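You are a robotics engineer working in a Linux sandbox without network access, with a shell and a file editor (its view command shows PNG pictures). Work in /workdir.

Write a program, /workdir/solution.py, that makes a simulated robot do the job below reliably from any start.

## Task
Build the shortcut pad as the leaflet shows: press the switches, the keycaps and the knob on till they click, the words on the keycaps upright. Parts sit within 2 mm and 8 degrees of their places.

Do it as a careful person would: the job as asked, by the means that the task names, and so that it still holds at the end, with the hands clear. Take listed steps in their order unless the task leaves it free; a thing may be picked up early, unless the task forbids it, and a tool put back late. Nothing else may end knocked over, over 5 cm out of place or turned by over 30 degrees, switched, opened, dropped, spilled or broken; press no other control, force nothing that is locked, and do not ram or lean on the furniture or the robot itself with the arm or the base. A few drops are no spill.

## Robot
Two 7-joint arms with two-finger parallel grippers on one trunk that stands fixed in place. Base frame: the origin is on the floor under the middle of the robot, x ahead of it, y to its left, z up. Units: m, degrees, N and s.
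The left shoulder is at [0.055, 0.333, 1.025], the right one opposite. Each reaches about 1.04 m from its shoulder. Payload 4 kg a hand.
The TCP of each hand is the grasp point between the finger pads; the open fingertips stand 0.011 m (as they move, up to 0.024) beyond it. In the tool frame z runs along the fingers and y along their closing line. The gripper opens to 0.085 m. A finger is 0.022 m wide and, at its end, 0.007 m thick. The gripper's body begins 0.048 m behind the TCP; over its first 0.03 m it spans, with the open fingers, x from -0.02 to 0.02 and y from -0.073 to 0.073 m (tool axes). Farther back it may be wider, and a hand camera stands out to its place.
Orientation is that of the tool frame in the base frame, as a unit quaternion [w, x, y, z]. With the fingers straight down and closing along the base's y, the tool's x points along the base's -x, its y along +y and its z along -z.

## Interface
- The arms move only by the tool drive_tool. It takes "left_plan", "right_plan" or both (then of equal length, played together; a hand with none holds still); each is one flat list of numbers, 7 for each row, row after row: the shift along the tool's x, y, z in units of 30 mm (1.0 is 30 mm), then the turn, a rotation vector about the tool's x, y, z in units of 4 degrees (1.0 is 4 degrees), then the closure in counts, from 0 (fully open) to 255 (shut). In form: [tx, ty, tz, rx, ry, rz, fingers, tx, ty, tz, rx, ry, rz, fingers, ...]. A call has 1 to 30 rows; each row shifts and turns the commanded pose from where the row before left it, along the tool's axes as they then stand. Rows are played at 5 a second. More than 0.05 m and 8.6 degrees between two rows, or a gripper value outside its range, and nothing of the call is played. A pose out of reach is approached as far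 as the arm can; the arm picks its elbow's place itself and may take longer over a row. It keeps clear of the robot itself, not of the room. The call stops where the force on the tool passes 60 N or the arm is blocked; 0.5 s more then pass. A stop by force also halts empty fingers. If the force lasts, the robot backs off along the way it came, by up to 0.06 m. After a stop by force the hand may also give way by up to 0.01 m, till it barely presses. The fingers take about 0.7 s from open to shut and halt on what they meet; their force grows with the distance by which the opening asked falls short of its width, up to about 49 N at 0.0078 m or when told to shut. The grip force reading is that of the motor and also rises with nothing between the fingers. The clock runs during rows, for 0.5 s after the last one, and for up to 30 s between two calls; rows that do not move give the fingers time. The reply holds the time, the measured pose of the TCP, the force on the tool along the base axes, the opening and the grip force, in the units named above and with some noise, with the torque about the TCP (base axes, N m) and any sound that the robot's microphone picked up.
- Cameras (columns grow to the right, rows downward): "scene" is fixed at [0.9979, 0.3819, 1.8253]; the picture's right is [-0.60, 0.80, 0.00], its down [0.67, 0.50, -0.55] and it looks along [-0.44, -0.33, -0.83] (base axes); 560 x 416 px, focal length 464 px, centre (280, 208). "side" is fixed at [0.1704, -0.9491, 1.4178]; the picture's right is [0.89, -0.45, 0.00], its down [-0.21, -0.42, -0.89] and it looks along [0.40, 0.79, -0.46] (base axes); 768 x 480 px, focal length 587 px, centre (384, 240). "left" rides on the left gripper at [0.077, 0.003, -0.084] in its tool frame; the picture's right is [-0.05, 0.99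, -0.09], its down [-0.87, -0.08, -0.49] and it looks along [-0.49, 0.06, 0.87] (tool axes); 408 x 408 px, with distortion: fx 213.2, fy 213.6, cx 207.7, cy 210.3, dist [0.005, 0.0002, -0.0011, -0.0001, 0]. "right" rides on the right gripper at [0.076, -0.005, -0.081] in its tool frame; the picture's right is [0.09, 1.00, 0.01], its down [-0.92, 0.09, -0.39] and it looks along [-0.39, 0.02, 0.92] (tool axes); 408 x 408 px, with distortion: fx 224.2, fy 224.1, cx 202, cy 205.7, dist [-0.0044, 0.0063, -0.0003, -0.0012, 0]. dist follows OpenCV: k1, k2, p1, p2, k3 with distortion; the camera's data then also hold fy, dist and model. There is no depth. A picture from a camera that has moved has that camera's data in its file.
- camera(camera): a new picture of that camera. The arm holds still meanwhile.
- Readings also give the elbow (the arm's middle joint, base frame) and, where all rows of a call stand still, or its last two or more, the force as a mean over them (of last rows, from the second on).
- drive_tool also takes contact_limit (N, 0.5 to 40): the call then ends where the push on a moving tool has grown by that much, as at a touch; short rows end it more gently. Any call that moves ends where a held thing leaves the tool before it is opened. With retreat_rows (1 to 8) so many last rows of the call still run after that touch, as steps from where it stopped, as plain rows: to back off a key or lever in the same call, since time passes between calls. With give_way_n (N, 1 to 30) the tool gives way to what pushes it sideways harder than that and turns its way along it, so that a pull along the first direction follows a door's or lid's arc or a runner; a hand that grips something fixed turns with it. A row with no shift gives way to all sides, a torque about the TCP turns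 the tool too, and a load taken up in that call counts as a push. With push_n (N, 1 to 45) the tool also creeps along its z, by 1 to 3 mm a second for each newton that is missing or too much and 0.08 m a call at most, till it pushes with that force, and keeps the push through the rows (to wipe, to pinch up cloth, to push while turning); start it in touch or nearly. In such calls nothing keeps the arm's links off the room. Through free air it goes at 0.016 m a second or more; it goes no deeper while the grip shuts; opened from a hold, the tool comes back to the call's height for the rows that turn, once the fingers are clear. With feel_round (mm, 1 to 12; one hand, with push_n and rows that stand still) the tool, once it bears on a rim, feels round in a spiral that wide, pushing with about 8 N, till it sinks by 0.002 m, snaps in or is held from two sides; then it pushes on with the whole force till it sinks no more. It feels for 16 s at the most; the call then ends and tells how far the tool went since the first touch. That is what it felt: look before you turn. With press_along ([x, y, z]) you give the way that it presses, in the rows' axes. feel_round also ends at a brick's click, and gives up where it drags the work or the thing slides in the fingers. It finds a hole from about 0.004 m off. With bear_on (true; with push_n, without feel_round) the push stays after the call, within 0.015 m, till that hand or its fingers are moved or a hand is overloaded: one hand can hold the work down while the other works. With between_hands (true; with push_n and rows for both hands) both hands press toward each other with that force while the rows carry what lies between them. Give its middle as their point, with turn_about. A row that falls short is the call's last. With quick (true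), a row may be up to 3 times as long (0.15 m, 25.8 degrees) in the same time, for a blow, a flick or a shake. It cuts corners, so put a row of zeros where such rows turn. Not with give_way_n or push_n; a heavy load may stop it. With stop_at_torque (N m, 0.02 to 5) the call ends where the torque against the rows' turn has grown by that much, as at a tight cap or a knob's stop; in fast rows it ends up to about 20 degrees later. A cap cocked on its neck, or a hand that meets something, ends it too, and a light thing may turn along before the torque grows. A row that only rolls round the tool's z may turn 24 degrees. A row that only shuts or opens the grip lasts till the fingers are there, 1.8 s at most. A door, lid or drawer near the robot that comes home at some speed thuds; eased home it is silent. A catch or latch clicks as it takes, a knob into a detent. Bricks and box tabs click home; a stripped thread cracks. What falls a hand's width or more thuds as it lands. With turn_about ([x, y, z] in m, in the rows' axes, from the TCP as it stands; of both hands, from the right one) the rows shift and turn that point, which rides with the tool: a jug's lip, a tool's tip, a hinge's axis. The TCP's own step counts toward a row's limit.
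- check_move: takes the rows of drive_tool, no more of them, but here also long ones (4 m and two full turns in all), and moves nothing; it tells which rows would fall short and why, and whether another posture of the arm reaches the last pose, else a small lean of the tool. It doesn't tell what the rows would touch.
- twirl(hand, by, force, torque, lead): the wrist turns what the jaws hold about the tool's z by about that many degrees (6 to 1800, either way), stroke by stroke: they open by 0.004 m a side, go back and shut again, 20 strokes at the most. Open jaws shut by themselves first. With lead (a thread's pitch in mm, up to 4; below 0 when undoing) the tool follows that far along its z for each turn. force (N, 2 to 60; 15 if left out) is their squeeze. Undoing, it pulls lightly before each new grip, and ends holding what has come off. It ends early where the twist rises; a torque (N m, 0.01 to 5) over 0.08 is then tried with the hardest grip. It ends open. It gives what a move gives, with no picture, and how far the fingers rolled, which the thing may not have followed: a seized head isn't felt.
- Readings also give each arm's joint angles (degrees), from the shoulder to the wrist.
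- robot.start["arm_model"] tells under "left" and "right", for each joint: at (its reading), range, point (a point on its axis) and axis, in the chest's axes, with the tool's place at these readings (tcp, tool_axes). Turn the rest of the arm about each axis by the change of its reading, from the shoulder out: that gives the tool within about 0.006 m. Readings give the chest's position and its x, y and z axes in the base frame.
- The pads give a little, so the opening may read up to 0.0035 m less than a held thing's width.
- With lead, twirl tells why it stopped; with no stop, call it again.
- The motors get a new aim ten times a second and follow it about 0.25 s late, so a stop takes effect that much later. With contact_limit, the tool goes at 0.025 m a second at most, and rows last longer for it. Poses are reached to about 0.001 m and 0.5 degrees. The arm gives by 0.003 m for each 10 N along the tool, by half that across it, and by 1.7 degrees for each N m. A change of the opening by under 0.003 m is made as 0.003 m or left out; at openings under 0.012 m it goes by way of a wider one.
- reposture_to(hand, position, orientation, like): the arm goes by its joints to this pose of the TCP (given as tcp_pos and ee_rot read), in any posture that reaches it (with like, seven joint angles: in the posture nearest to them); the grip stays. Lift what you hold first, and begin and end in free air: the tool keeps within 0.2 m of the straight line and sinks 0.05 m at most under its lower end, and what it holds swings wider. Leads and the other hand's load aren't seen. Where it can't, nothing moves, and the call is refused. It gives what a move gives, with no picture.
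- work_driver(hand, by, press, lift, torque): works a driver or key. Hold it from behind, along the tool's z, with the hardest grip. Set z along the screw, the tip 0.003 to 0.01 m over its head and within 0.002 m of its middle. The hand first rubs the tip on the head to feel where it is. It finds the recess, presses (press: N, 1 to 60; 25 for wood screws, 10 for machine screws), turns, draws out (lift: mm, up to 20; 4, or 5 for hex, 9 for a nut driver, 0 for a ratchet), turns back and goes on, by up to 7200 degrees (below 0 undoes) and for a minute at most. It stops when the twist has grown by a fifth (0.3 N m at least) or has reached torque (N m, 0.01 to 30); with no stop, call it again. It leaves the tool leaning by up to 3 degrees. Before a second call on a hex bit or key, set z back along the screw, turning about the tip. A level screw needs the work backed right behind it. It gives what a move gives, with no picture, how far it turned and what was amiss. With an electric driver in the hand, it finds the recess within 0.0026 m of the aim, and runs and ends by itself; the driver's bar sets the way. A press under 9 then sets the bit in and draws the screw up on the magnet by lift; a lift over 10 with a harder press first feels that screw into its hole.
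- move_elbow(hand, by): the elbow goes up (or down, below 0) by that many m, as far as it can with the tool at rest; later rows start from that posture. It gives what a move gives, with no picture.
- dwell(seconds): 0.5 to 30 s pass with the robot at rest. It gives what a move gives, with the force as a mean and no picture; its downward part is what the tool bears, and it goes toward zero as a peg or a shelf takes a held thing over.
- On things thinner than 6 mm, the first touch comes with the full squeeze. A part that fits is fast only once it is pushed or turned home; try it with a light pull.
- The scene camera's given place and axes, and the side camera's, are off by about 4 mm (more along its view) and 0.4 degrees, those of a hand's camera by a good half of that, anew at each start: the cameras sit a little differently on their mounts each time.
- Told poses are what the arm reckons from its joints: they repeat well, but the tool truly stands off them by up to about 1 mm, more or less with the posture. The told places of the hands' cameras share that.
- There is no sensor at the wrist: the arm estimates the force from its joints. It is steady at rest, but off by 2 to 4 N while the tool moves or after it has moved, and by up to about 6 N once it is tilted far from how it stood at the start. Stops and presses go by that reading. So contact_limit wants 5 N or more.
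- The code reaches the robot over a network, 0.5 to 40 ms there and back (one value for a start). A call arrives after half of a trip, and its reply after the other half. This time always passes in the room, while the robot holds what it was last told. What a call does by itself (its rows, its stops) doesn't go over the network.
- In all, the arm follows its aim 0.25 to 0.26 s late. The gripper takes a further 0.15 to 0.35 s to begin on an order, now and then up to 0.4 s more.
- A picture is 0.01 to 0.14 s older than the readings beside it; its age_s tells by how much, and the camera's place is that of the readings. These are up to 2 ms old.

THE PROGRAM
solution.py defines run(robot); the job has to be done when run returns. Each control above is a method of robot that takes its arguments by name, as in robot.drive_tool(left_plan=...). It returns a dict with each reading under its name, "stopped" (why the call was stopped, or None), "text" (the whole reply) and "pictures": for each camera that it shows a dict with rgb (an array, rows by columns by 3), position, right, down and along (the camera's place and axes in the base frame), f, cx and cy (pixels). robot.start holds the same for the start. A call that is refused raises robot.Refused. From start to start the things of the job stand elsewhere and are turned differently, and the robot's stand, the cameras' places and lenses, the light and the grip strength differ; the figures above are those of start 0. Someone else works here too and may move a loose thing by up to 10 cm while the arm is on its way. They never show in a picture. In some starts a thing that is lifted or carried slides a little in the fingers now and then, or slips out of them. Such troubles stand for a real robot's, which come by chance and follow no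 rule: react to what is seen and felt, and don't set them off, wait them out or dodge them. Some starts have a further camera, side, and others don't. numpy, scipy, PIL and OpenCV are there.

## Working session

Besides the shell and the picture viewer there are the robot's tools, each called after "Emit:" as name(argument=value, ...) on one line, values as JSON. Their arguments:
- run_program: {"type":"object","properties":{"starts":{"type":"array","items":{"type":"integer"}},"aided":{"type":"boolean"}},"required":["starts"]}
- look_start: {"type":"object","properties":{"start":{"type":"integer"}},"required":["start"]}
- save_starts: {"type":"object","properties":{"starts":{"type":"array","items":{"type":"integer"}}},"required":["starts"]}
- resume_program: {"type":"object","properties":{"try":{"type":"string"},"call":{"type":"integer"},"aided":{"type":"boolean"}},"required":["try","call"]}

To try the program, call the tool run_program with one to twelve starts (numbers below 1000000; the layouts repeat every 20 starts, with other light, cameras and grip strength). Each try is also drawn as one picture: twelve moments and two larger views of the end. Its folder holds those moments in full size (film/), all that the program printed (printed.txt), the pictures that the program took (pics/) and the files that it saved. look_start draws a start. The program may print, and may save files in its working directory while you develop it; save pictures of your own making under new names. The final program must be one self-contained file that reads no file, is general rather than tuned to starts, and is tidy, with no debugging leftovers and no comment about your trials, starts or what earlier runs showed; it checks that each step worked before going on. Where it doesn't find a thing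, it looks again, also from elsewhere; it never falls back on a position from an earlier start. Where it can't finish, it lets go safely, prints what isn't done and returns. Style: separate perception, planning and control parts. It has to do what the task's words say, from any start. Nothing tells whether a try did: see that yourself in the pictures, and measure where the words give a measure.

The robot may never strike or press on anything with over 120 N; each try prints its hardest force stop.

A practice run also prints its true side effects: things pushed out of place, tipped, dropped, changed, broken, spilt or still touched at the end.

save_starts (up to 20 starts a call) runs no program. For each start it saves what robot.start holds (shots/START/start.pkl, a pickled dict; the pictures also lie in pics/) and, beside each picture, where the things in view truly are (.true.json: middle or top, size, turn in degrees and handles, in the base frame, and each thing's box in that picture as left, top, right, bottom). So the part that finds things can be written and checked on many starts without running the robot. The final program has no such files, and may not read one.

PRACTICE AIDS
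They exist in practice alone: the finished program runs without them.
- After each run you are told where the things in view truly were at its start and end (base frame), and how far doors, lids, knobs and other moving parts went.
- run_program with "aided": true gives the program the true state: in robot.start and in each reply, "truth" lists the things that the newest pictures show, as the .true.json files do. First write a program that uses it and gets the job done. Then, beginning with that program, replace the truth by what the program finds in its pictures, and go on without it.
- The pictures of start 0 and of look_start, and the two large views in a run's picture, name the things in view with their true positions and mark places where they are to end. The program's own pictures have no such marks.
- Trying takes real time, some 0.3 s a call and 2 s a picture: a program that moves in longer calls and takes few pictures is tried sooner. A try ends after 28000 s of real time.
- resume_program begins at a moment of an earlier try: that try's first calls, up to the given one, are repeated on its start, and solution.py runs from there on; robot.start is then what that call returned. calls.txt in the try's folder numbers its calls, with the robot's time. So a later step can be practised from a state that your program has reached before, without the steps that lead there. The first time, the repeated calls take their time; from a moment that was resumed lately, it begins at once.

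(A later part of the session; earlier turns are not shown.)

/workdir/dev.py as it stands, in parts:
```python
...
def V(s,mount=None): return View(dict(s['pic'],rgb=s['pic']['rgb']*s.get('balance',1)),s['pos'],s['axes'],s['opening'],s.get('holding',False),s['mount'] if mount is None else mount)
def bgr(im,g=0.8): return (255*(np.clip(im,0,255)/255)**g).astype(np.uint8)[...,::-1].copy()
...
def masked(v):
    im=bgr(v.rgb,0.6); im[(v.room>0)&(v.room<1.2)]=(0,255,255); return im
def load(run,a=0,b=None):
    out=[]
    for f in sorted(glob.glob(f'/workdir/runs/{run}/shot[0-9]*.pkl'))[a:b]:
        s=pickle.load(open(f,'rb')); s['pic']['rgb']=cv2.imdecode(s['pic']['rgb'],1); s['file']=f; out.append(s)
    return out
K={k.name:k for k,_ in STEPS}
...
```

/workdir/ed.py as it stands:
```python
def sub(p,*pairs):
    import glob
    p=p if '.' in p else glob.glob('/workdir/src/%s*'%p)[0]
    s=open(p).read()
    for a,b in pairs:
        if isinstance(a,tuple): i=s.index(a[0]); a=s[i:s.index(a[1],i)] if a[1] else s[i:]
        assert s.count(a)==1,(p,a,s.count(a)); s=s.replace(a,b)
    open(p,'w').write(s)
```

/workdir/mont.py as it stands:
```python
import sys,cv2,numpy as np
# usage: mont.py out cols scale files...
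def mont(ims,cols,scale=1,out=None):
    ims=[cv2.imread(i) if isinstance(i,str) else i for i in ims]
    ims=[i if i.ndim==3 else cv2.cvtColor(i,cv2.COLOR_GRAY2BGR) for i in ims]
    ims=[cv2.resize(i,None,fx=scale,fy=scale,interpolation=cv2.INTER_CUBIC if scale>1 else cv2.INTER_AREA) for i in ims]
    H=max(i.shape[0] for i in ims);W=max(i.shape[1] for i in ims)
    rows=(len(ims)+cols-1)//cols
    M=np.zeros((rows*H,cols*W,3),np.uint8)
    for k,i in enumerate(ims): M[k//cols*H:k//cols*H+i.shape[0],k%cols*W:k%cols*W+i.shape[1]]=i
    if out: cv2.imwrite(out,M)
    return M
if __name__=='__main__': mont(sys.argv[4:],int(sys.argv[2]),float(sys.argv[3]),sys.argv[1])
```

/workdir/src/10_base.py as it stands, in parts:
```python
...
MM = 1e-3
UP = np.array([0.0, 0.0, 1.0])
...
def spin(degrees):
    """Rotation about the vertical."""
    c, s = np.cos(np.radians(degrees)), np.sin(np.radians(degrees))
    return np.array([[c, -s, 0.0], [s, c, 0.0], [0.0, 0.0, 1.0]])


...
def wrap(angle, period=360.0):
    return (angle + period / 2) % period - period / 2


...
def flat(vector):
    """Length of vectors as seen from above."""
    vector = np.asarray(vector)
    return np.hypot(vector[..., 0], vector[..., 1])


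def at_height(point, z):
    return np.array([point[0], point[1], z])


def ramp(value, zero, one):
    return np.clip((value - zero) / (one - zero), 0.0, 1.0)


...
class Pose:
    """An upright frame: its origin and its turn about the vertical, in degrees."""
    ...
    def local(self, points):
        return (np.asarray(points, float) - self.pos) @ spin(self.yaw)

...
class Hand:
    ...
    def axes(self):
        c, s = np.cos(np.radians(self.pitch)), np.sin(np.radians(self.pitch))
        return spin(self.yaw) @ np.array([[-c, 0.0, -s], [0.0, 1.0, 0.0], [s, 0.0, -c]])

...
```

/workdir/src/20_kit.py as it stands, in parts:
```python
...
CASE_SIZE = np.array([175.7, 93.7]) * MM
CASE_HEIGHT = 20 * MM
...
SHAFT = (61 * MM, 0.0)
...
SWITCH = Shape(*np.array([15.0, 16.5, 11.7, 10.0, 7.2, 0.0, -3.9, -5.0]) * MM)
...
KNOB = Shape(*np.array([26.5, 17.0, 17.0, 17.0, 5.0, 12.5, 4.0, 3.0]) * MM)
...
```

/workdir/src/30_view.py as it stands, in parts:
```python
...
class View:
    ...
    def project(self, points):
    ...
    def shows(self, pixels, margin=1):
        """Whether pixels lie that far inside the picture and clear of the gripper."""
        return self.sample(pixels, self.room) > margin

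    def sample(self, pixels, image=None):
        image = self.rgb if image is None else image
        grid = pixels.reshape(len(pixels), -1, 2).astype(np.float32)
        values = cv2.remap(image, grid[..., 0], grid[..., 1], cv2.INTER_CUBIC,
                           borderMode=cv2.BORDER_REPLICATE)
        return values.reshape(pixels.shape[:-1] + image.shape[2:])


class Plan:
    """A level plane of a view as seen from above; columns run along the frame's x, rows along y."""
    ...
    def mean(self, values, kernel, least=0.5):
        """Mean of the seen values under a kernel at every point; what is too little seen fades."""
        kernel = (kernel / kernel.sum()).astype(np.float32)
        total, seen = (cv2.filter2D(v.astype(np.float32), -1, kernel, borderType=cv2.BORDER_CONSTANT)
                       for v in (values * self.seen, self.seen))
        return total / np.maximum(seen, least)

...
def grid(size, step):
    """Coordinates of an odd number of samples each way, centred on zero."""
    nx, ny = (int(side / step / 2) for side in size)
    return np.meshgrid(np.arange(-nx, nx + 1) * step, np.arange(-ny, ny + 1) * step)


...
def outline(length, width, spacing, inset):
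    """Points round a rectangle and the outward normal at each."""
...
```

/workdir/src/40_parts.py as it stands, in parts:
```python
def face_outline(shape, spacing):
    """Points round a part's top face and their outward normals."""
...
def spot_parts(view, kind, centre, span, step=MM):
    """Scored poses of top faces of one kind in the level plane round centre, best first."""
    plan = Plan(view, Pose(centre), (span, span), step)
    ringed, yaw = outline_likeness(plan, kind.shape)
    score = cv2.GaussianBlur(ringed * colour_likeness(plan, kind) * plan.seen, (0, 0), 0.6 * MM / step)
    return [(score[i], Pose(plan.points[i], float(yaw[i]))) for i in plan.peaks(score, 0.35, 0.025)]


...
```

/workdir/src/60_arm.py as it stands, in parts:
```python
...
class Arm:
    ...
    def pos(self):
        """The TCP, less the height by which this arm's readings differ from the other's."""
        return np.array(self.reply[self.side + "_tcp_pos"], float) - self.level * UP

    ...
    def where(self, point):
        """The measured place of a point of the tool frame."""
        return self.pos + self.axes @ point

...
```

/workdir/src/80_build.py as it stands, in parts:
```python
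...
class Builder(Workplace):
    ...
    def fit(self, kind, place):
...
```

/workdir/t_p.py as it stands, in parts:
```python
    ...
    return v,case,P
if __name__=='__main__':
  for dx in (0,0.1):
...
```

View /workdir/pics/a.png

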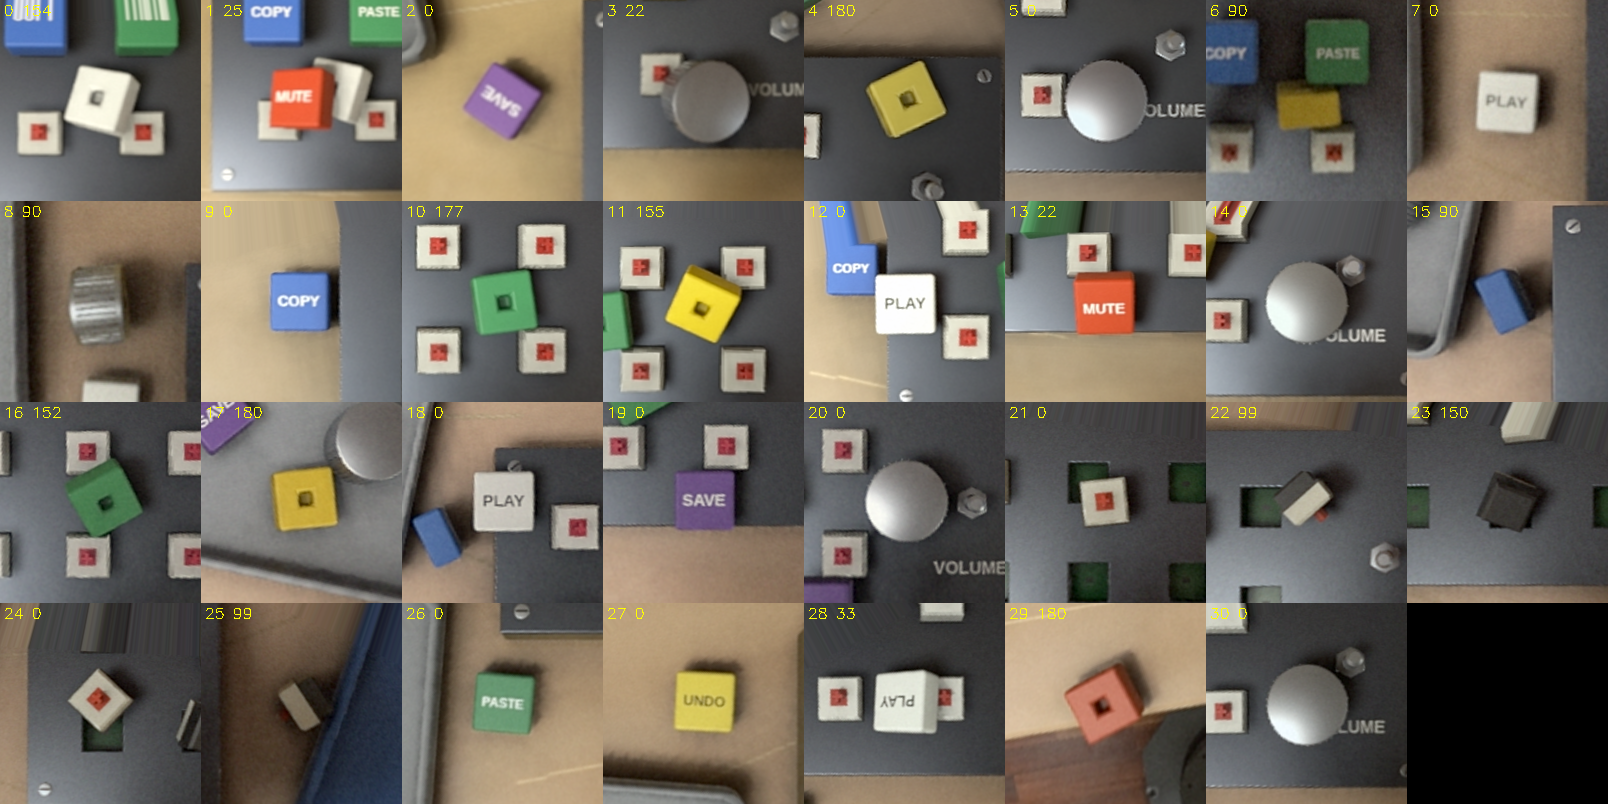

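```bash
cd /workdir && grep -v '^\s*$' runs/019_start46/printed.txt | grep -vE "press|held" | cut -c1-100 | tr '\n' ';' | sed 's/  */ /g' | cut -c1-2200; cat > /tmp/t.py <<'EOF'
from dev import *
ims=[]
for r,k,p,side in (('019_start46','switch',[.567,-.261],'right'),('019_start47','red keycap',[.4,.392],'left')):
    S=[s for s in load(r) if s['tag']=='survey' and s['side']==side][-6:]; c=Pose(*S[0]['case']); kind=K[k]; P=np.array([*p,c.pos[2]-.0155+kind.shape.face])
    for s in S:
        v=V(s); px=v.project(P[None]); sc=[round(float(a),2) for a,f in spot_parts(v,kind,at_height(v.pos,P[2]),.55) if flat(f.pos-P)<.01]
        print(r,s['pos'],px.round(),v.shows(px),sc)
        im=masked(v); cv2.circle(im,tuple(px[0].astype(int)),18,(0,0,255),1); ims.append(im)
mont(ims,6,.65,'pics/a.png')
EOF
python3 /tmp/t.py
```

```text
STEP switch #1 t23; fit_case #6 [600.9, -121.6, 875.9, -96.0, 100.0, -1.3, -0.1, 2.8, -0.1, 0.2, 0.1] [1. 0. 0. 0. 0. ; TROUBLE #6 t50 the views of the case do not agree;switch: the views of the case do not agree; fit_case #7 [603.6, -122.5, 878.7, -94.5, 100.0, -0.0, -0.0, -0.0, -0.0, 0.0, 0.0] [0.]; fit_case #14 [686.0, -121.4, 876.9, -84.2, 100.0, -2.0, -0.7, 1.3, -0.1, 0.1, 0.2] [1. 1. 1. ; nothing at [ 0.551 -0.154 0.879] #15; survey right False; wall (-102, -0.07); plan R pitch 16 turn 270 seat floor 4.5 hind 1.7 off 0;STEP switch #22 t124; plan R pitch 8 turn 270 seat floor 4.5 hind 0.0 off 0;STEP switch #24 t152; plan R pitch 8 turn 270 seat floor 4.5 hind 0.0 off 0;STEP switch #26 t178; plan R pitch -8 turn 180 seat floor 4.5 hind 0.1 off 0;STEP switch #28 t208; plan R pitch 0 turn 270 seat floor 4.5 hind 0.0 off 0;STEP switch #30 t231; survey right False; survey left False; fit_case #41 [686.0, -122.1, 876.7, -84.0, 100.0, -1.8, 0.2, 1.2, -0.2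, 0.2, 0.1] [0.9 1. 0. 1. ; survey right True; survey left True; TROUBLE #59 t340 the switch is not to be found;Traceback (most recent call last):; File "solution.py", line 1362, in run; for k,p in STEPS[:n]: b.fit(k,p); ~~~~~^^^^^; File "solution.py", line 1289, in g; r=f(*a,**k); File "solution.py", line 1240, in fit; if self.advance(kind, place, missed):; ~~~~~~~~~~~~^^^^^^^^^^^^^^^^^^^^^; File "solution.py", line 1321, in _advance; try: return _adv(self,*a); ~~~~^^^^^^^^^; File "solution.py", line 1214, in advance; foot, view = self.find_part(kind); ~~~~~~~~~~~~~~^^^^^^; File "solution.py", line 1130, in find_part; raise Missing(f"the {kind.name} is not to be found");<run_path>.Missing: the switch is not to be found;END ;
019_start46 [ 0.56  -0.203  1.047] [[272. 176.]] [ True] [0.95]
019_start46 [ 0.61  -0.272  1.048] [[210. 216.]] [ True] [0.89]
019_start46 [ 0.554 -0.297  1.048] [[199. 155.]] [ True] [0.93]
019_start46 [ 0.652 -0.287  1.047] [[154. 215.]] [ True] [0.89]
019_start46 [ 0.643 -0.402  1.048] [[ 92. 209.]] [ True] [0.48]
019_start46 [ 0.55  -0.382  1.048] [[113. 167.]] [ True] [0.57]
019_start47 [0.542 0.17  1.055] [[ 55. 267.]] [ True] [0.8]
019_start47 [0.593 0.239 1.055] [[109. 296.]] [False] []
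019_start47 [0.536 0.264 1.055] [[193. 298.]] [False] []
019_start47 [0.635 0.255 1.054] [[254. 336.]] [False] []
019_start47 [0.625 0.369 1.054] [[234. 317.]] [False] []
019_start47 [0.532 0.349 1.055] [[179. 267.]] [False] []
```

View /workdir/pics/a.png

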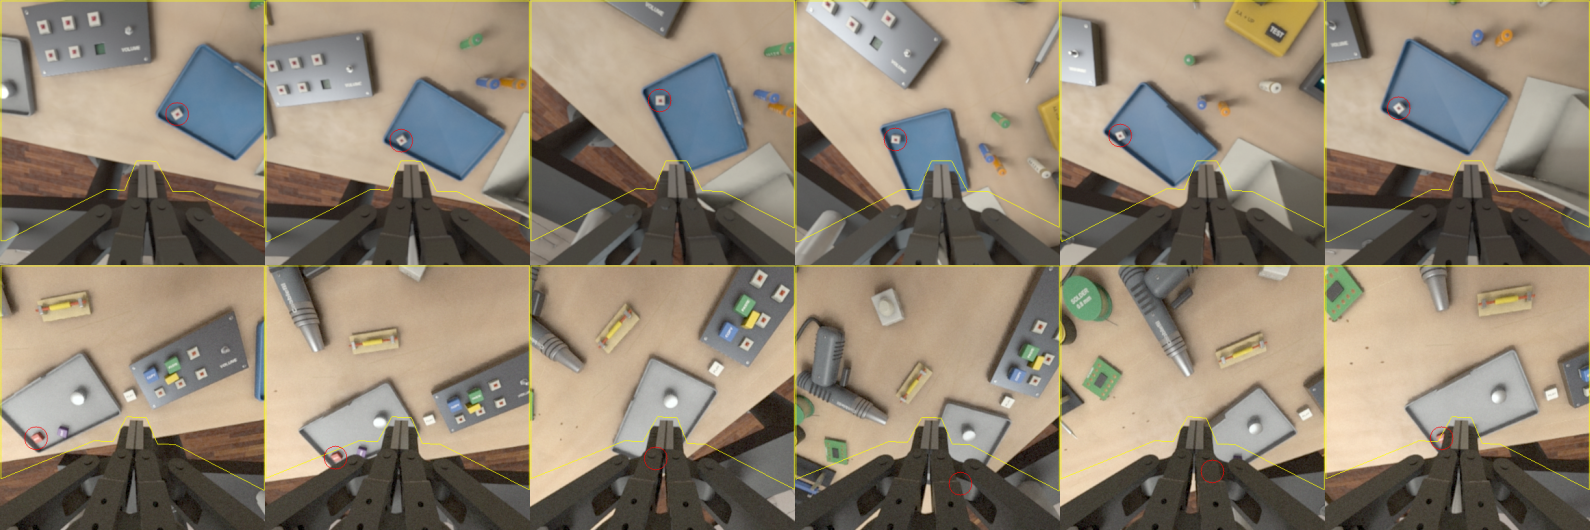

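```bash
cd /workdir && cat > src/45_stray.py <<'EOF'


def colour_match(rgb, kind):
    """How well colours suit some side of a part."""
    hue, saturation, _ = cv2.split(cv2.cvtColor(rgb + 5, cv2.COLOR_RGB2HSV))
    if kind.hue is None:
        return ramp(saturation, 0.45, 0.2)
    return ramp(abs(wrap(hue - kind.hue)), 38, 16) * ramp(saturation, 0.12, 0.26)


def body_edges(shape):
    """Halves of the edges that span a part's body, one for each direction."""
    count = 6 if shape is KNOB else 2
    half = shape.width / 2 * np.tan(np.pi / 2 / count)
    return np.array([half * spin(180 * k / count)[:, 0] for k in range(count)] + [shape.face / 2 * UP])


def silhouette_likeness(views, kind, middles, turns, slack):
    """For each pose of a part, how well its silhouettes divide its own colours from others in the views."""
    edges = body_edges(kind.shape) @ turns.transpose(0, 2, 1)
    angles = np.radians(np.arange(0, 360, 15))[:, None]
    total, count = 0.0, 0.0
    for view in views:
        rays = unit(middles - view.pos)[:, None]
        right = unit(np.cross(view.axes[:, 1], rays))
        spokes = right * np.cos(angles) + np.cross(rays, right) * np.sin(angles)
        normals = np.cross(rays, edges).transpose(0, 2, 1)
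        radii = (abs(edges @ normals).sum(1, keepdims=True) / (abs(spokes @ normals) + 1e-9)).min(2, keepdims=True)
        pixels = [view.project(middles[:, None] + spokes * (radii + way * slack)) for way in (-1, 1)]
        inside, outside = (np.maximum(view.sample(each), 0) for each in pixels)
        step = np.log((inside + 20) / (outside + 20))
        contrast = np.tanh(np.linalg.norm(step - 0.7 * step.mean(2, keepdims=True), axis=2) / 0.1)
        seen = view.shows(pixels[1])
        met = colour_match(inside, kind) * contrast
        if kind.shape is SWITCH:
            stem = view.sample(view.project(middles + STEM * turns[:, :, 2]))
            met = 0.85 * met + 0.25 * ramp(np.log((stem[:, :1] + 20) / (stem[:, 1:2] + 20)), 0.3, 0.7)
        total, count = total + (met * seen).mean(1), count + seen.mean(1)
    return total / np.maximum(count, 2.5)


def fit_body(views, kind, middle, relief):
    """The best pose of a part near a place, with its score, by ever finer random trials."""
    random = np.random.default_rng(0)
    middles, turns = middle + random.normal(0, 2 * MM, (1200, 3)), Rotation.random(1200, random)
    for slack in np.array([3.5, 3, 2.5, 2, 1.6, 1.3, 1, 1, 1]) * MM:
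        scores = silhouette_likeness(views, kind, middles, turns.as_matrix(), slack)
        scores *= middles[:, 2] - relief(middles) > 2 * MM
        order = np.argsort(-scores)
        best = scores[order[0]], Body(middles[order[0]], turns[order[0]].as_matrix())
        parents = np.repeat(order[:25], 20)
        reach = slack * random.uniform(0.05, 0.8, (len(parents), 1))
        middles = middles[parents] + reach * random.normal(size=(len(parents), 3))
        turns = Rotation.from_rotvec(reach / (8 * MM) * random.normal(size=(len(parents), 3))) * turns[parents]
    return best


def find_body(views, kind, centre, relief):
    """A part that lies anyhow near centre, on things whose heights relief tells; with its score."""
    x, y = grid((0.22, 0.22), 3 * MM)
    spots = centre + np.stack([x, y, 0 * x], -1).reshape(-1, 3)
    spots[:, 2] = relief(spots) + kind.shape.face / 2
    middles = np.concatenate([spots + rise * MM * UP for rise in (1, 8, 16)])
    scores = silhouette_likeness(views, kind, middles, np.tile(np.eye(3), (len(middles), 1, 1)), 5 * MM)
    fits = []
    for _ in range(8):
        middle = middles[scores.argmax()]
        fits.append(fit_body(views, kind, middle, relief))
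        scores[flat(middles - middle) < 12 * MM] = 0
    return sorted(fits, key=lambda fit: -fit[0])
EOF
cat > /tmp/e.py <<'EOF'
from ed import sub
sub('10',('''def at_height(''','''def unit(vector):
    return vector / np.linalg.norm(vector, axis=-1, keepdims=True)


def at_height('''),('''@dataclass
class Hand:''','''@dataclass
class Body:
    """A frame that may lie anyhow: its origin, and its axes as columns."""
    pos: np.ndarray
    axes: np.ndarray

    def world(self, points):
        return np.asarray(points, float) @ self.axes.T + self.pos

    @property
    def tilt(self):
        return float(np.degrees(np.arccos(np.clip(self.axes[2, 2], -1, 1))))


@dataclass
class Hand:'''))
sub('20',('''RIM_WIDTH = 3 * MM
''','''RIM_WIDTH = 3 * MM
STEM = 8.3 * MM
'''))
sub('80',('(0.10, 0.15, 0), (0.03','(0.10, 0.15, 0), (-0.05, 0.16, 0), (0.03'),('(0.04, 0.26, 0)]','(0.04, 0.26, 0), (-0.07, 0.26, 0)]'))
EOF
python3 /tmp/e.py; cat > t_b.py <<'EOF'
from dev import *
D=pickle.load(open('data/drops.pkl','rb')); ims=[]
def relief_of(c,filled):
    def relief(P):
        L=c.local(P); z=np.where((abs(L[:,:2])<CASE_SIZE/2).all(1),0,-CASE_HEIGHT)
        for i,f in enumerate(filled):
            for half,top in ([(7.5,6.7),(3,11.5)] if i<6 else [(9.8,19)]):
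                z=np.where((abs(L[:,:2]-f)<half*MM).all(1),np.maximum(z,top*MM),z)
        z=np.where(flat(L[:,:2]-SHAFT)<5*MM,12*MM,z)
        return z+c.pos[2]
    return relief
def draw(v,b,shape,p,yaw,txt):
    pl=Plan(v,Pose(p,yaw),(.07,.07),.35*MM); im=bgr(pl.rgb)
    h=np.array([shape.width,shape.width,shape.face])/2; C=np.array(list(itertools.product((-1,1),repeat=3)))
    def px(q):
        q=b.world(q); q=v.pos+(q-v.pos)*(p[2]-v.pos[2])/(q[2]-v.pos[2]); return tuple((Pose(p,yaw).local(q)[:2]/.35e-3+100).astype(int).tolist())
    for a in C:
        for e in C:
            if abs(a-e).sum()==2: cv2.line(im,px(a*h),px(e*h),(0,0,255) if a[2]+e[2]==2 else (255,255,0),1)
    im=im[::-1].copy(); cv2.putText(im,txt,(3,15),0,.5,(0,255,255),1); return im
if __name__=='__main__':
  for i,d in enumerate(D):
    if len(sys.argv)>1 and i%2!=int(sys.argv[1]): continue
    S=load(d['run'],d['n']-4,d['n']+1); vs=[V(s) for s in S]; c=Pose(*S[0]['case']); k=K[d['kind']]; t=time.time()
    F=find_body(vs,k,S[0]['drop'],relief_of(c,S[0]['filled']))
    near=[f for f in F if flat(f[1].pos-d['true'])<.008]; far=[f for f in F if flat(f[1].pos-d['true'])>=.012]
    print(i,k.name[:6],d['tilt'],'|',*(['%.2f'%near[0][0],((near[0][1].pos-d['true'])/MM).round().astype(int),round(near[0][1].tilt)] if near else ['MISS']),'| other %.2f'%far[0][0],(c.local(far[0][1].pos)/MM).round().astype(int),'%.0fs'%(time.time()-t))
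EOF
(OMP_NUM_THREADS=1 python3 t_b.py 0 > /tmp/a0 & OMP_NUM_THREADS=1 python3 t_b.py 1 > /tmp/a1; wait); cat /tmp/a0 /tmp/a1 | sort -n
```

```text
0 white  154 | 0.96 [0 1 3] 117 | other 0.73 [-23 -19  14] 2s
1 red ke 25 | 0.98 [0 0 0] 29 | other 0.43 [  14 -127  -12] 2s
3 knob 22 | 0.86 [0 0 0] 159 | other 0.72 [-26 -14  15] 2s
5 knob 0 | 0.91 [ 0 -1  1] 6 | other 0.65 [-53 -17  22] 2s
7 white  0 | 0.91 [-1  0  2] 37 | other 0.78 [-188   42   -8] 2sTraceback (most recent call last):
  File "/workdir/t_b.py", line 27, in <module>
    print(i,k.name[:6],d['tilt'],'|',*(['%.2f'%near[0][0],((near[0][1].pos-d['true'])/MM).round().astype(int),round(near[0][1].tilt)] if near else ['MISS']),'| other %.2f'%far[0][0],(c.local(far[0][1].pos)/MM).round().astype(int),'%.0fs'%(time.time()-t))
                                                                                                                                                                            ~~~^^^
IndexError: list index out of range
Traceback (most recent call last):
  File "/workdir/t_b.py", line 27, in <module>
    print(i,k.name[:6],d['tilt'],'|',*(['%.2f'%near[0][0],((near[0][1].pos-d['true'])/MM).round().astype(int),round(near[0][1].tilt)] if near else ['MISS']),'| other %.2f'%far[0][0],(c.local(far[0][1].pos)/MM).round().astype(int),'%.0fs'%(time.time()-t))
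                                                                                                                                                                            ~~~^^^
IndexError: list index out of range
```

```bash
cd /workdir && cat > /tmp/e.py <<'EOF'
from ed import sub
sub('t_b.py',(("    print(i,k.name",None),'''    e=near and min(abs(near[0][1].tilt-d['tilt']),abs(180-near[0][1].tilt-d['tilt']) if k.shape is not SWITCH else 999)
    print(i,k.name[:2],d['tilt'],*(['%.2f'%near[0][0],'d%.0f'%np.linalg.norm((near[0][1].pos-d['true'])/MM),'e%.0f'%e] if near else ['MISS']),'/%.2f'%far[0][0] if far else '','|')
    b=F[0][1]; v=min(vs,key=lambda v:flat(v.pos-b.pos)+(not v.shows(v.project(b.pos[None]),20)[0])); cv2.imwrite('/tmp/b%02d.png'%i,draw(v,b,k.shape,b.pos,c.yaw,'%d %d'%(i,b.tilt)))
'''))
EOF
python3 /tmp/e.py; cat > tb.sh <<'EOF'
(OMP_NUM_THREADS=1 python3 t_b.py 0 > /tmp/a0 & OMP_NUM_THREADS=1 python3 t_b.py 1 > /tmp/a1; wait); cat /tmp/a0 /tmp/a1 | sort -n | tr '\n' ' '
EOF
sh tb.sh
```

```text
0 wh 154 0.96 d3 e37 /0.73 | 1 re 25 0.98 d0 e4 /0.43 | 2 pu 0 0.74 d1 e63  | 3 kn 22 0.86 d0 e1 /0.72 | 4 ye 180 1.00 d1 e6 /0.62 | 5 kn 0 0.91 d1 e6 /0.65 | 6 ye 90 0.93 d4 e4 /0.68 | 7 wh 0 0.91 d2 e37 /0.78 | 8 kn 90 MISS /0.70 | 9 bl 0 0.90 d4 e53  | 10 gr 177 0.99 d0 e5  | 11 ye 155 1.00 d1 e12 /0.69 | 12 wh 0 0.97 d2 e8 /0.83 | 13 re 22 0.97 d1 e17 /0.43 | 14 kn 0 0.91 d1 e8 /0.65 | 15 bl 90 0.78 d2 e15  | 16 gr 152 0.97 d2 e7  | 17 ye 180 0.99 d4 e40 /0.67 | 18 wh 0 0.97 d2 e1 /0.85 | 19 pu 0 0.88 d1 e11  | 20 kn 0 0.94 d2 e3 /0.90 | 21 sw 0 0.98 d1 e1 /0.74 | 22 sw 99 0.74 d5 e4 /0.98 | 23 sw 150 0.66 d6 e84 /0.94 | 24 sw 0 0.91 d2 e7 /0.99 | 25 sw 99 MISS /0.90 | 26 gr 0 0.78 d3 e51  | 27 ye 0 1.00 d1 e4 /0.71 | 28 wh 33 0.97 d0 e7 /0.84 | 29 re 180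 0.86 d1 e16 /0.48 | 30 kn 0 0.91 d0 e9 /0.83 | 
```

```bash
cd /workdir && python3 -c "
from dev import *
mont([cv2.imread('/tmp/b%02d.png'%i) for i in (0,2,6,7,8,9,11,13,15,17,20,22,23,25,26,29)],8,1,'pics/a.png')"
```

```text
(no output)
```

View /workdir/pics/a.png

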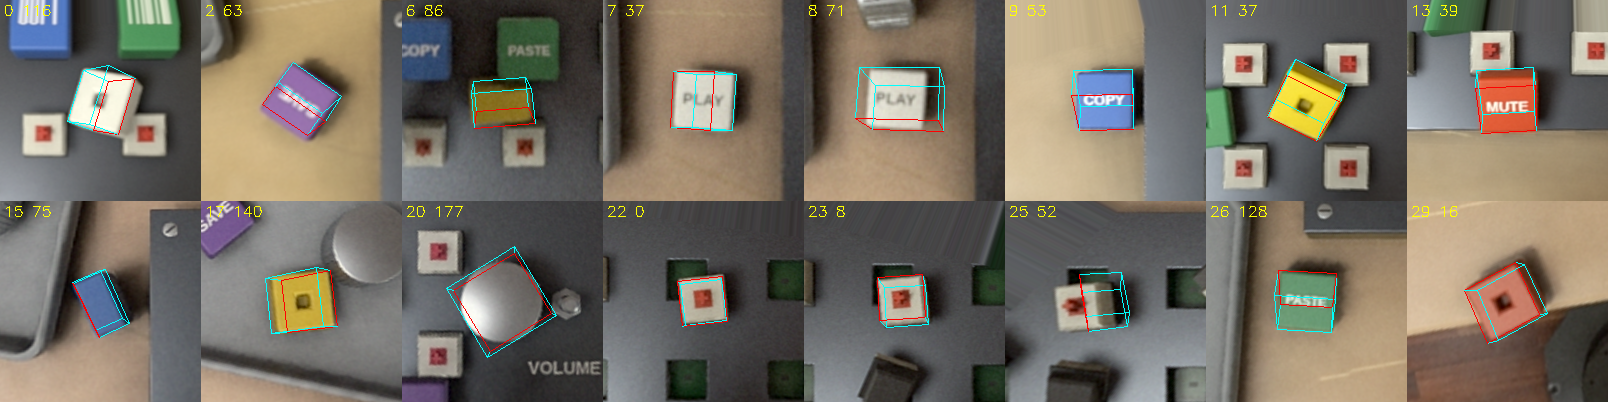

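```bash
cd /workdir && cat > /tmp/e.py <<'EOF'
from ed import sub
sub('45',('''axis=2) / 0.1)''','''axis=2) / faint)'''),('middles, turns, slack):','middles, turns, slack, faint=0.1):'),
(('''    for slack in np.array''','''def find_body'''),'''    for slack in np.array([3.5, 3, 2.5, 2, 1.6, 1.3, 1, 0.8, 0.6, 0.6, 0.6]) * MM:
        axes = turns.as_matrix()
        scores = silhouette_likeness(views, kind, middles, axes, slack, max(0.1, 0.2 * MM / slack))
        corners = middles[:, None] + body_points(kind.shape) @ axes.transpose(0, 2, 1)
        lift = (corners[..., 2] - relief(corners)).min(1)
        scores *= ramp(lift, -15 * MM, -0.5 * MM) * (1 - 0.04 * abs(np.sin(2 * np.arccos(axes[:, 2, 2].clip(-1, 1)))))
        order = np.argsort(-scores)
        body = Body(middles[order[0]], axes[order[0]])
        parents = np.repeat(order[:25], 20)
        reach = slack * random.uniform(0.05, 1.0, (len(parents), 1))
        middles = middles[parents] + reach * random.normal(size=(len(parents), 3))
        turns = Rotation.from_rotvec(reach / (6 * MM) * random.normal(size=(len(parents), 3))) * turns[parents]
    return silhouette_likeness(views, kind, body.pos[None], body.axes[None], MM)[0], body


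'''),('''def silhouette_likeness''','''def body_points(shape):
    """Points on the two end faces of a part's body."""
    rim = face_outline(shape, 7 * MM)[0] if shape is KNOB else outline(shape.width, shape.width, 7 * MM, 0)[0]
    return np.concatenate([np.r_[0.95 * rim, [0 * UP]] + way * shape.face / 2 * UP for way in (-1, 1)])


def silhouette_likeness'''))
sub('t_b.py',('abs(L[:,:2])<CASE_SIZE/2).all(1)','abs(L[...,:2])<CASE_SIZE/2-.0015).all(-1)'),('abs(L[:,:2]-f)<half*MM).all(1)','abs(L[...,:2]-f)<(half-1.5)*MM).all(-1)'),('L[:,:2]-SHAFT)<5','L[...,:2]-SHAFT)<2'),
("'e%.0f'%e]","'e%.0f'%e,'v%d'%sum(v.shows(v.project(d['true'][None]),10)[0] for v in vs)]"),
("far=[f for f in F if flat(f[1].pos-d['true'])>=.012]","far=[f for f in F if all(flat(f[1].pos-x['true'])>=.012 for x in D if x['run']==d['run'])]"),("b=F[0][1];","b=(near or F)[0][1];"))
EOF
python3 /tmp/e.py; sh tb.sh
```

```text
0 wh 154 0.94 d1 e3 v4 /0.66 | 1 re 25 0.97 d1 e5 v5 /0.41 | 2 pu 0 0.65 d2 e1 v5  | 3 kn 22 0.82 d1 e13 v5 /0.66 | 4 ye 180 1.00 d1 e2 v5 /0.61 | 5 kn 0 0.89 d2 e9 v5 /0.57 | 6 ye 90 0.88 d2 e2 v5 /0.65 | 7 wh 0 0.88 d1 e1 v5 /0.78 | 8 kn 90 MISS /0.70 | 9 bl 0 0.88 d5 e55 v4  | 10 gr 177 0.99 d0 e4 v5  | 11 ye 155 0.97 d1 e6 v5 /0.68 | 12 wh 0 0.96 d1 e5 v4 /0.76 | 13 re 22 0.96 d0 e3 v4 /0.42 | 14 kn 0 0.89 d1 e4 v4 /0.62 | 15 bl 90 0.74 d2 e14 v5  | 16 gr 152 0.95 d2 e2 v5  | 17 ye 180 0.96 d1 e3 v5 /0.60 | 18 wh 0 0.97 d2 e3 v5 /0.75 | 19 pu 0 0.86 d1 e4 v5 /0.19 | 20 kn 0 0.93 d2 e7 v5 /0.64 | 21 sw 0 0.94 d1 e7 v4 /0.61 | 22 sw 99 0.71 d4 e5 v3 /0.61 | 23 sw 150 0.64 d6 e86 v4 /0.82 | 24 sw 0 0.83 d1 e3 v3 /0.68 | 25 sw 99 MISS /0.56 | 26 gr 0 0.75 d4 e49 v5  | 27 ye 0 0.99 d2 e1 v5 /0.69 | 28 wh 33 0.96 d1 e0 v4 /0.76 | 29 re 180 0.83 d0 e2 v5 /0.46 | 30 kn 0 0.88 d1 e6 v5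 /0.64 | 
```

```bash
cd /workdir && cat > /tmp/e.py <<'EOF'
from ed import sub
sub('45',(('def colour_match','def body_edges'),'''def colour_match(rgb, kind, upward):
    """How well colours suit places on a part that face its top (1) or its foot (-1) that much."""
    hue, saturation, level = cv2.split(cv2.cvtColor(rgb + (5 if kind.hue else 30), cv2.COLOR_RGB2HSV))
    if kind.hue:
        return ramp(abs(wrap(hue - kind.hue)), 38, 16) * ramp(saturation, 0.12, 0.26)
    pale = ramp(saturation, 0.4, 0.2)
    if kind.shape is SWITCH:
        return pale * (1 - np.clip(2.5 * upward * (1 - 2 * ramp(level, 90, 160)), 0, 1))
    return pale if kind.shape is KNOB else pale * ramp(level, 90, 160)


'''),(('        pixels = [view','        step ='),'''        pixels = [view.project(middles[:, None] + spokes * out) for out in (0.7 * radii, radii - slack, radii + slack)]
        own, inside, outside = (np.maximum(view.sample(each), 0) for each in pixels)
'''),('pixels[1]','pixels[2]'),('colour_match(inside, kind)','colour_match(own, kind, (unit(spokes - rays) * turns[:, None, :, 2]).sum(2))'),
('''    middles, turns = middle + random.normal(0, 2 * MM, (1200, 3)), Rotation.random(1200, random)
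''','''    tilts = np.r_[random.uniform(0, 180, 750), random.choice([0, 90, 180], 750)]
    angles = np.c_[random.uniform(0, 360, 1500), tilts, random.uniform(0, 90, 1500) * (tilts % 90 > 0)]
    middles, turns = middle + random.normal(0, 2.5 * MM, (1500, 3)), Rotation.from_euler("ZYZ", angles, degrees=True)
'''))
EOF
python3 /tmp/e.py; sh tb.sh; python3 -c "
from dev import *
mont([cv2.imread('/tmp/b%02d.png'%i) for i in (0,2,3,6,8,9,11,13,15,17,21,22,23,25,26,29)],8,1,'pics/a.png')"
```

```text
0 wh 154 0.96 d1 e5 v4 /0.55 | 1 re 25 0.97 d1 e8 v5 /0.44 | 2 pu 0 0.93 d2 e2 v5  | 3 kn 22 0.89 d1 e9 v5 /0.71 | 4 ye 180 1.00 d1 e4 v5 /0.63 | 5 kn 0 0.89 d2 e7 v5 /0.60 | 6 ye 90 0.97 d3 e0 v5 /0.64 | 7 wh 0 0.91 d1 e3 v5 /0.73 | 8 kn 90 MISS /0.71 | 9 bl 0 0.93 d2 e5 v4  | 10 gr 177 1.00 d1 e3 v5  | 11 ye 155 1.00 d1 e7 v5 /0.68 | 12 wh 0 0.94 d1 e10 v4 /0.68 | 13 re 22 0.97 d0 e1 v4 /0.43 | 14 kn 0 0.91 d1 e5 v4 /0.71 | 15 bl 90 0.90 d3 e15 v5  | 16 gr 152 0.98 d2 e2 v5  | 17 ye 180 0.97 d1 e1 v5 /0.59 | 18 wh 0 0.95 d2 e2 v5 /0.71 | 19 pu 0 0.92 d2 e7 v5  | 20 kn 0 0.93 d2 e5 v5 /0.68 | 21 sw 0 0.95 d2 e1 v4 /0.63 | 22 sw 99 MISS /0.63 | 23 sw 150 MISS /0.70 | 24 sw 0 0.90 d2 e2 v3 /0.61 | 25 sw 99 MISS /0.44 | 26 gr 0 0.92 d0 e5 v5  | 27 ye 0 0.99 d1 e3 v5 /0.69 | 28 wh 33 0.94 d1 e2 v4 /0.45 | 29 re 180 0.93 d5 e40 v5 /0.49 | 30 kn 0 0.90 d0 e5 v5 /0.69 | 
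```

```bash
cd /workdir && cat > /tmp/e.py <<'EOF'
from ed import sub
sub('45',('grid((0.22, 0.22), 3 * MM)','grid((0.22, 0.22), 4 * MM)'),
('''    scores = silhouette_likeness(views, kind, middles, np.tile(np.eye(3), (len(middles), 1, 1)), 5 * MM)
''','''    lies = Rotation.from_euler("ZY", [(0, 0), (0, 180)] + [(yaw, 90) for yaw in range(0, 360, 72)], degrees=True)
    scores = np.max([silhouette_likeness(views, kind, middles, lie[None], 4 * MM) for lie in lies.as_matrix()], 0)
'''),('middle) < 12 * MM] = 0','middle) < 17 * MM] = 0'))
EOF
python3 /tmp/e.py; time sh tb.sh; python3 -c "
from dev import *
mont([cv2.imread('/tmp/b%02d.png'%i) for i in (3,6,8,15,22,23,25,29)],8,1,'pics/a.png')"
```

```text
0 wh 154 0.96 d1 e5 v4 /0.56 | 1 re 25 0.97 d1 e8 v5 /0.43 | 2 pu 0 0.93 d1 e6 v5 /0.18 | 3 kn 22 0.89 d1 e10 v5 /0.70 | 4 ye 180 1.00 d1 e4 v5 /0.67 | 5 kn 0 0.90 d2 e8 v5 /0.60 | 6 ye 90 0.97 d3 e0 v5 /0.69 | 7 wh 0 0.92 d2 e5 v5 /0.73 | 8 kn 90 0.80 d2 e10 v5 /0.72 | 9 bl 0 0.94 d5 e50 v4 /0.18 | 10 gr 177 1.00 d1 e2 v5  | 11 ye 155 1.00 d1 e8 v5 /0.66 | 12 wh 0 0.94 d1 e8 v4 /0.67 | 13 re 22 0.96 d1 e0 v4 /0.43 | 14 kn 0 0.90 d1 e5 v4 /0.71 | 15 bl 90 0.92 d5 e8 v5 /0.14 | 16 gr 152 0.98 d2 e1 v5 /0.00 | 17 ye 180 0.97 d2 e1 v5 /0.61 | 18 wh 0 0.94 d2 e1 v5 /0.71 | 19 pu 0 0.92 d2 e6 v5 /0.29 | 20 kn 0 0.92 d2 e4 v5 /0.67 | 21 sw 0 0.96 d1 e2 v4 /0.61 | 22 sw 99 0.83 d4 e4 v3 /0.61 | 23 sw 150 0.79 d3 e22 v4 /0.75 | 24 sw 0 0.89 d1 e6 v3 /0.60 | 25 sw 99 0.81 d1 e4 v5 /0.50 | 26 gr 0 0.92 d1 e5 v5 /0.32 | 27 ye 0 0.99 d1 e0 v5 /0.71 | 28 wh 33 0.91 d1 e0 v4 /0.64 | 29 re 180 0.93 d0 e1 v5 /0.50 | 30 kn 0 0.91 d1 e5 v5 /0.69 | 
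real	1m41.122s
user	3m10.633s
sys	0m4.262s
```

View /workdir/pics/a.png

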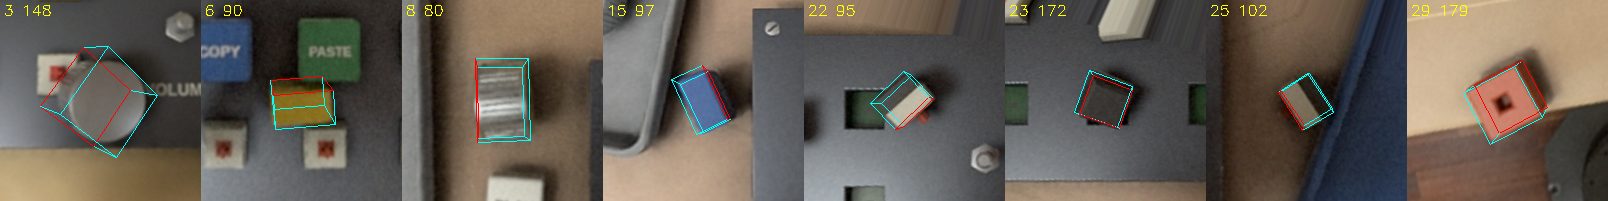

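```bash
cd /workdir && cat > /tmp/e.py <<'EOF'
from ed import sub
sub('45',('''def find_body''','''def hollowness(views, shape, body):
    """Above zero if the views show a hole in a body's upper end, below zero if they show none."""
    end, evidence = Body(body.world(shape.face / 2 * UP), body.axes), 0.0
    for view in views:
        plan = Plan(view, end, (15 * MM, 15 * MM), 0.5 * MM)
        level = cv2.GaussianBlur(np.log(plan.rgb.max(2) + 10), (0, 0), 1.5)
        ring = np.min([np.roll(level, way, axis) for way in (-9, 9) for axis in (0, 1)], 0)
        depth = (ring - level)[np.hypot(plan.x, plan.y) < 2.5 * MM].max()
        facing = unit(view.pos - end.pos) @ body.axes[:, 2]
        evidence += plan.seen.all() * ramp(facing, 0.15, 1.0) * np.clip(depth - 0.14, -0.2, 0.2)
    return evidence


def find_body'''),('1 - 0.04 * abs','1 - 0.06 * abs'))
sub('t_b.py',("'v%d'%sum(v.shows(v.project(d['true'][None]),10)[0] for v in vs)]","'h%.2f,%.2f'%tuple(hollowness(vs,k.shape,Body(near[0][1].pos,near[0][1].axes*[1,s,s])) for s in np.sign(near[0][1].axes[2,2])*np.array([1,-1]))]"))
EOF
python3 /tmp/e.py; sh tb.sh
```

```text
0 wh 154 0.95 d1 e3 h0.66,0.00 /0.55 | 1 re 25 0.97 d1 e4 h-0.58,0.00 /0.43 | 2 pu 0 0.93 d1 e7 h-0.79,0.00 /0.17 | 3 kn 22 0.88 d1 e10 h-0.62,0.00 /0.79 | 4 ye 180 1.00 d1 e3 h0.87,0.00 /0.66 | 5 kn 0 0.89 d2 e8 h-0.84,0.00 /0.59 | 6 ye 90 0.96 d2 e1 h0.03,-0.03 /0.69 | 7 wh 0 0.90 d2 e2 h-0.17,0.00 /0.64 | 8 kn 90 0.79 d2 e10 h-0.05,0.05 /0.71 | 9 bl 0 0.94 d5 e46 h-0.22,0.00  | 10 gr 177 1.00 d1 e2 h0.89,0.00  | 11 ye 155 0.99 d1 e12 h0.62,0.00 /0.67 | 12 wh 0 0.94 d1 e6 h0.05,0.00 /0.69 | 13 re 22 0.96 d0 e2 h-0.30,0.00 /0.43 | 14 kn 0 0.89 d1 e4 h-0.54,0.00 /0.70 | 15 bl 90 0.93 d6 e10 h0.00,-0.06 /0.14 | 16 gr 152 0.98 d2 e1 h0.74,0.00 /0.01 |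 17 ye 180 0.97 d1 e2 h0.71,0.00 /0.62 | 18 wh 0 0.94 d2 e2 h0.12,0.00 /0.72 | 19 pu 0 0.91 d2 e6 h-0.75,0.00 /0.04 | 20 kn 0 0.92 d2 e6 h-0.89,0.00 /0.67 | 21 sw 0 0.95 d2 e2 h0.65,0.00 /0.62 | 22 sw 99 0.83 d4 e5 h-0.02,0.00 /0.62 | 23 sw 150 0.78 d3 e22 h-0.69,0.00 /0.73 | 24 sw 0 MISS /0.63 | 25 sw 99 0.81 d1 e3 h-0.01,0.00 /0.49 | 26 gr 0 0.94 d5 e45 h-0.27,0.00 /0.34 | 27 ye 0 0.99 d1 e0 h-0.22,0.00 /0.71 | 28 wh 33 0.91 d1 e9 h-0.11,0.00 /0.64 | 29 re 180 0.94 d5 e41 h-0.01,0.00 /0.51 | 30 kn 0 0.90 d1 e5 h-0.65,0.00 /0.70 | 
```

```bash
cd /workdir && cat > /tmp/t.py <<'EOF'
from t_b import *
for i in (26,9):
    d=D[i]; S=load(d['run'],d['n']-4,d['n']+1); vs=[V(s) for s in S]; c=Pose(*S[0]['case']); k=K[d['kind']]
    b=find_body(vs,k,S[0]['drop'],relief_of(c,S[0]['filled']))[0][1]; print((b.pos-d['true'])/MM,c.local(d['true'])/MM)
    ims+=[draw(v,b,k.shape,b.pos,c.yaw,'%d'%b.tilt) for v in vs]
    for sl in (.6,1,2):
        G=np.array(list(itertools.product(np.arange(-2,2.1,.4),repeat=3)))*MM+d['true']
        s=silhouette_likeness(vs,k,G,spin(d['yaw'])[None],sl*MM,max(.1,.2/sl)); print(sl,s.max(),(G[s.argmax()]-d['true'])/MM,silhouette_likeness(vs,k,b.pos[None],b.axes[None],sl*MM,max(.1,.2/sl)))
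mont([im[40:160,40:160] for im in ims],5,2,'pics/a.png')
EOF
python3 /tmp/t.py
```

```text
[ 0.636 -0.45   4.744] [-87.312 -70.452 -14.   ]
0.6 0.5315778699971863 [ 0.  -0.4  0.8] [0.526]
1 0.81963206145723 [ 0.  -0.   0.8] [0.834]
2 0.9561647268442007 [-0.8 -0.8  0.8] [0.971]
[0.551 0.192 5.163] [-102.037    6.721  -14.   ]
0.6 0.7455521207867246 [0.  0.4 1.6] [0.71]
1 0.9103333444306345 [0.  0.4 2. ] [0.895]
2 0.9382996414646958 [0.8 0.8 2. ] [0.956]
```

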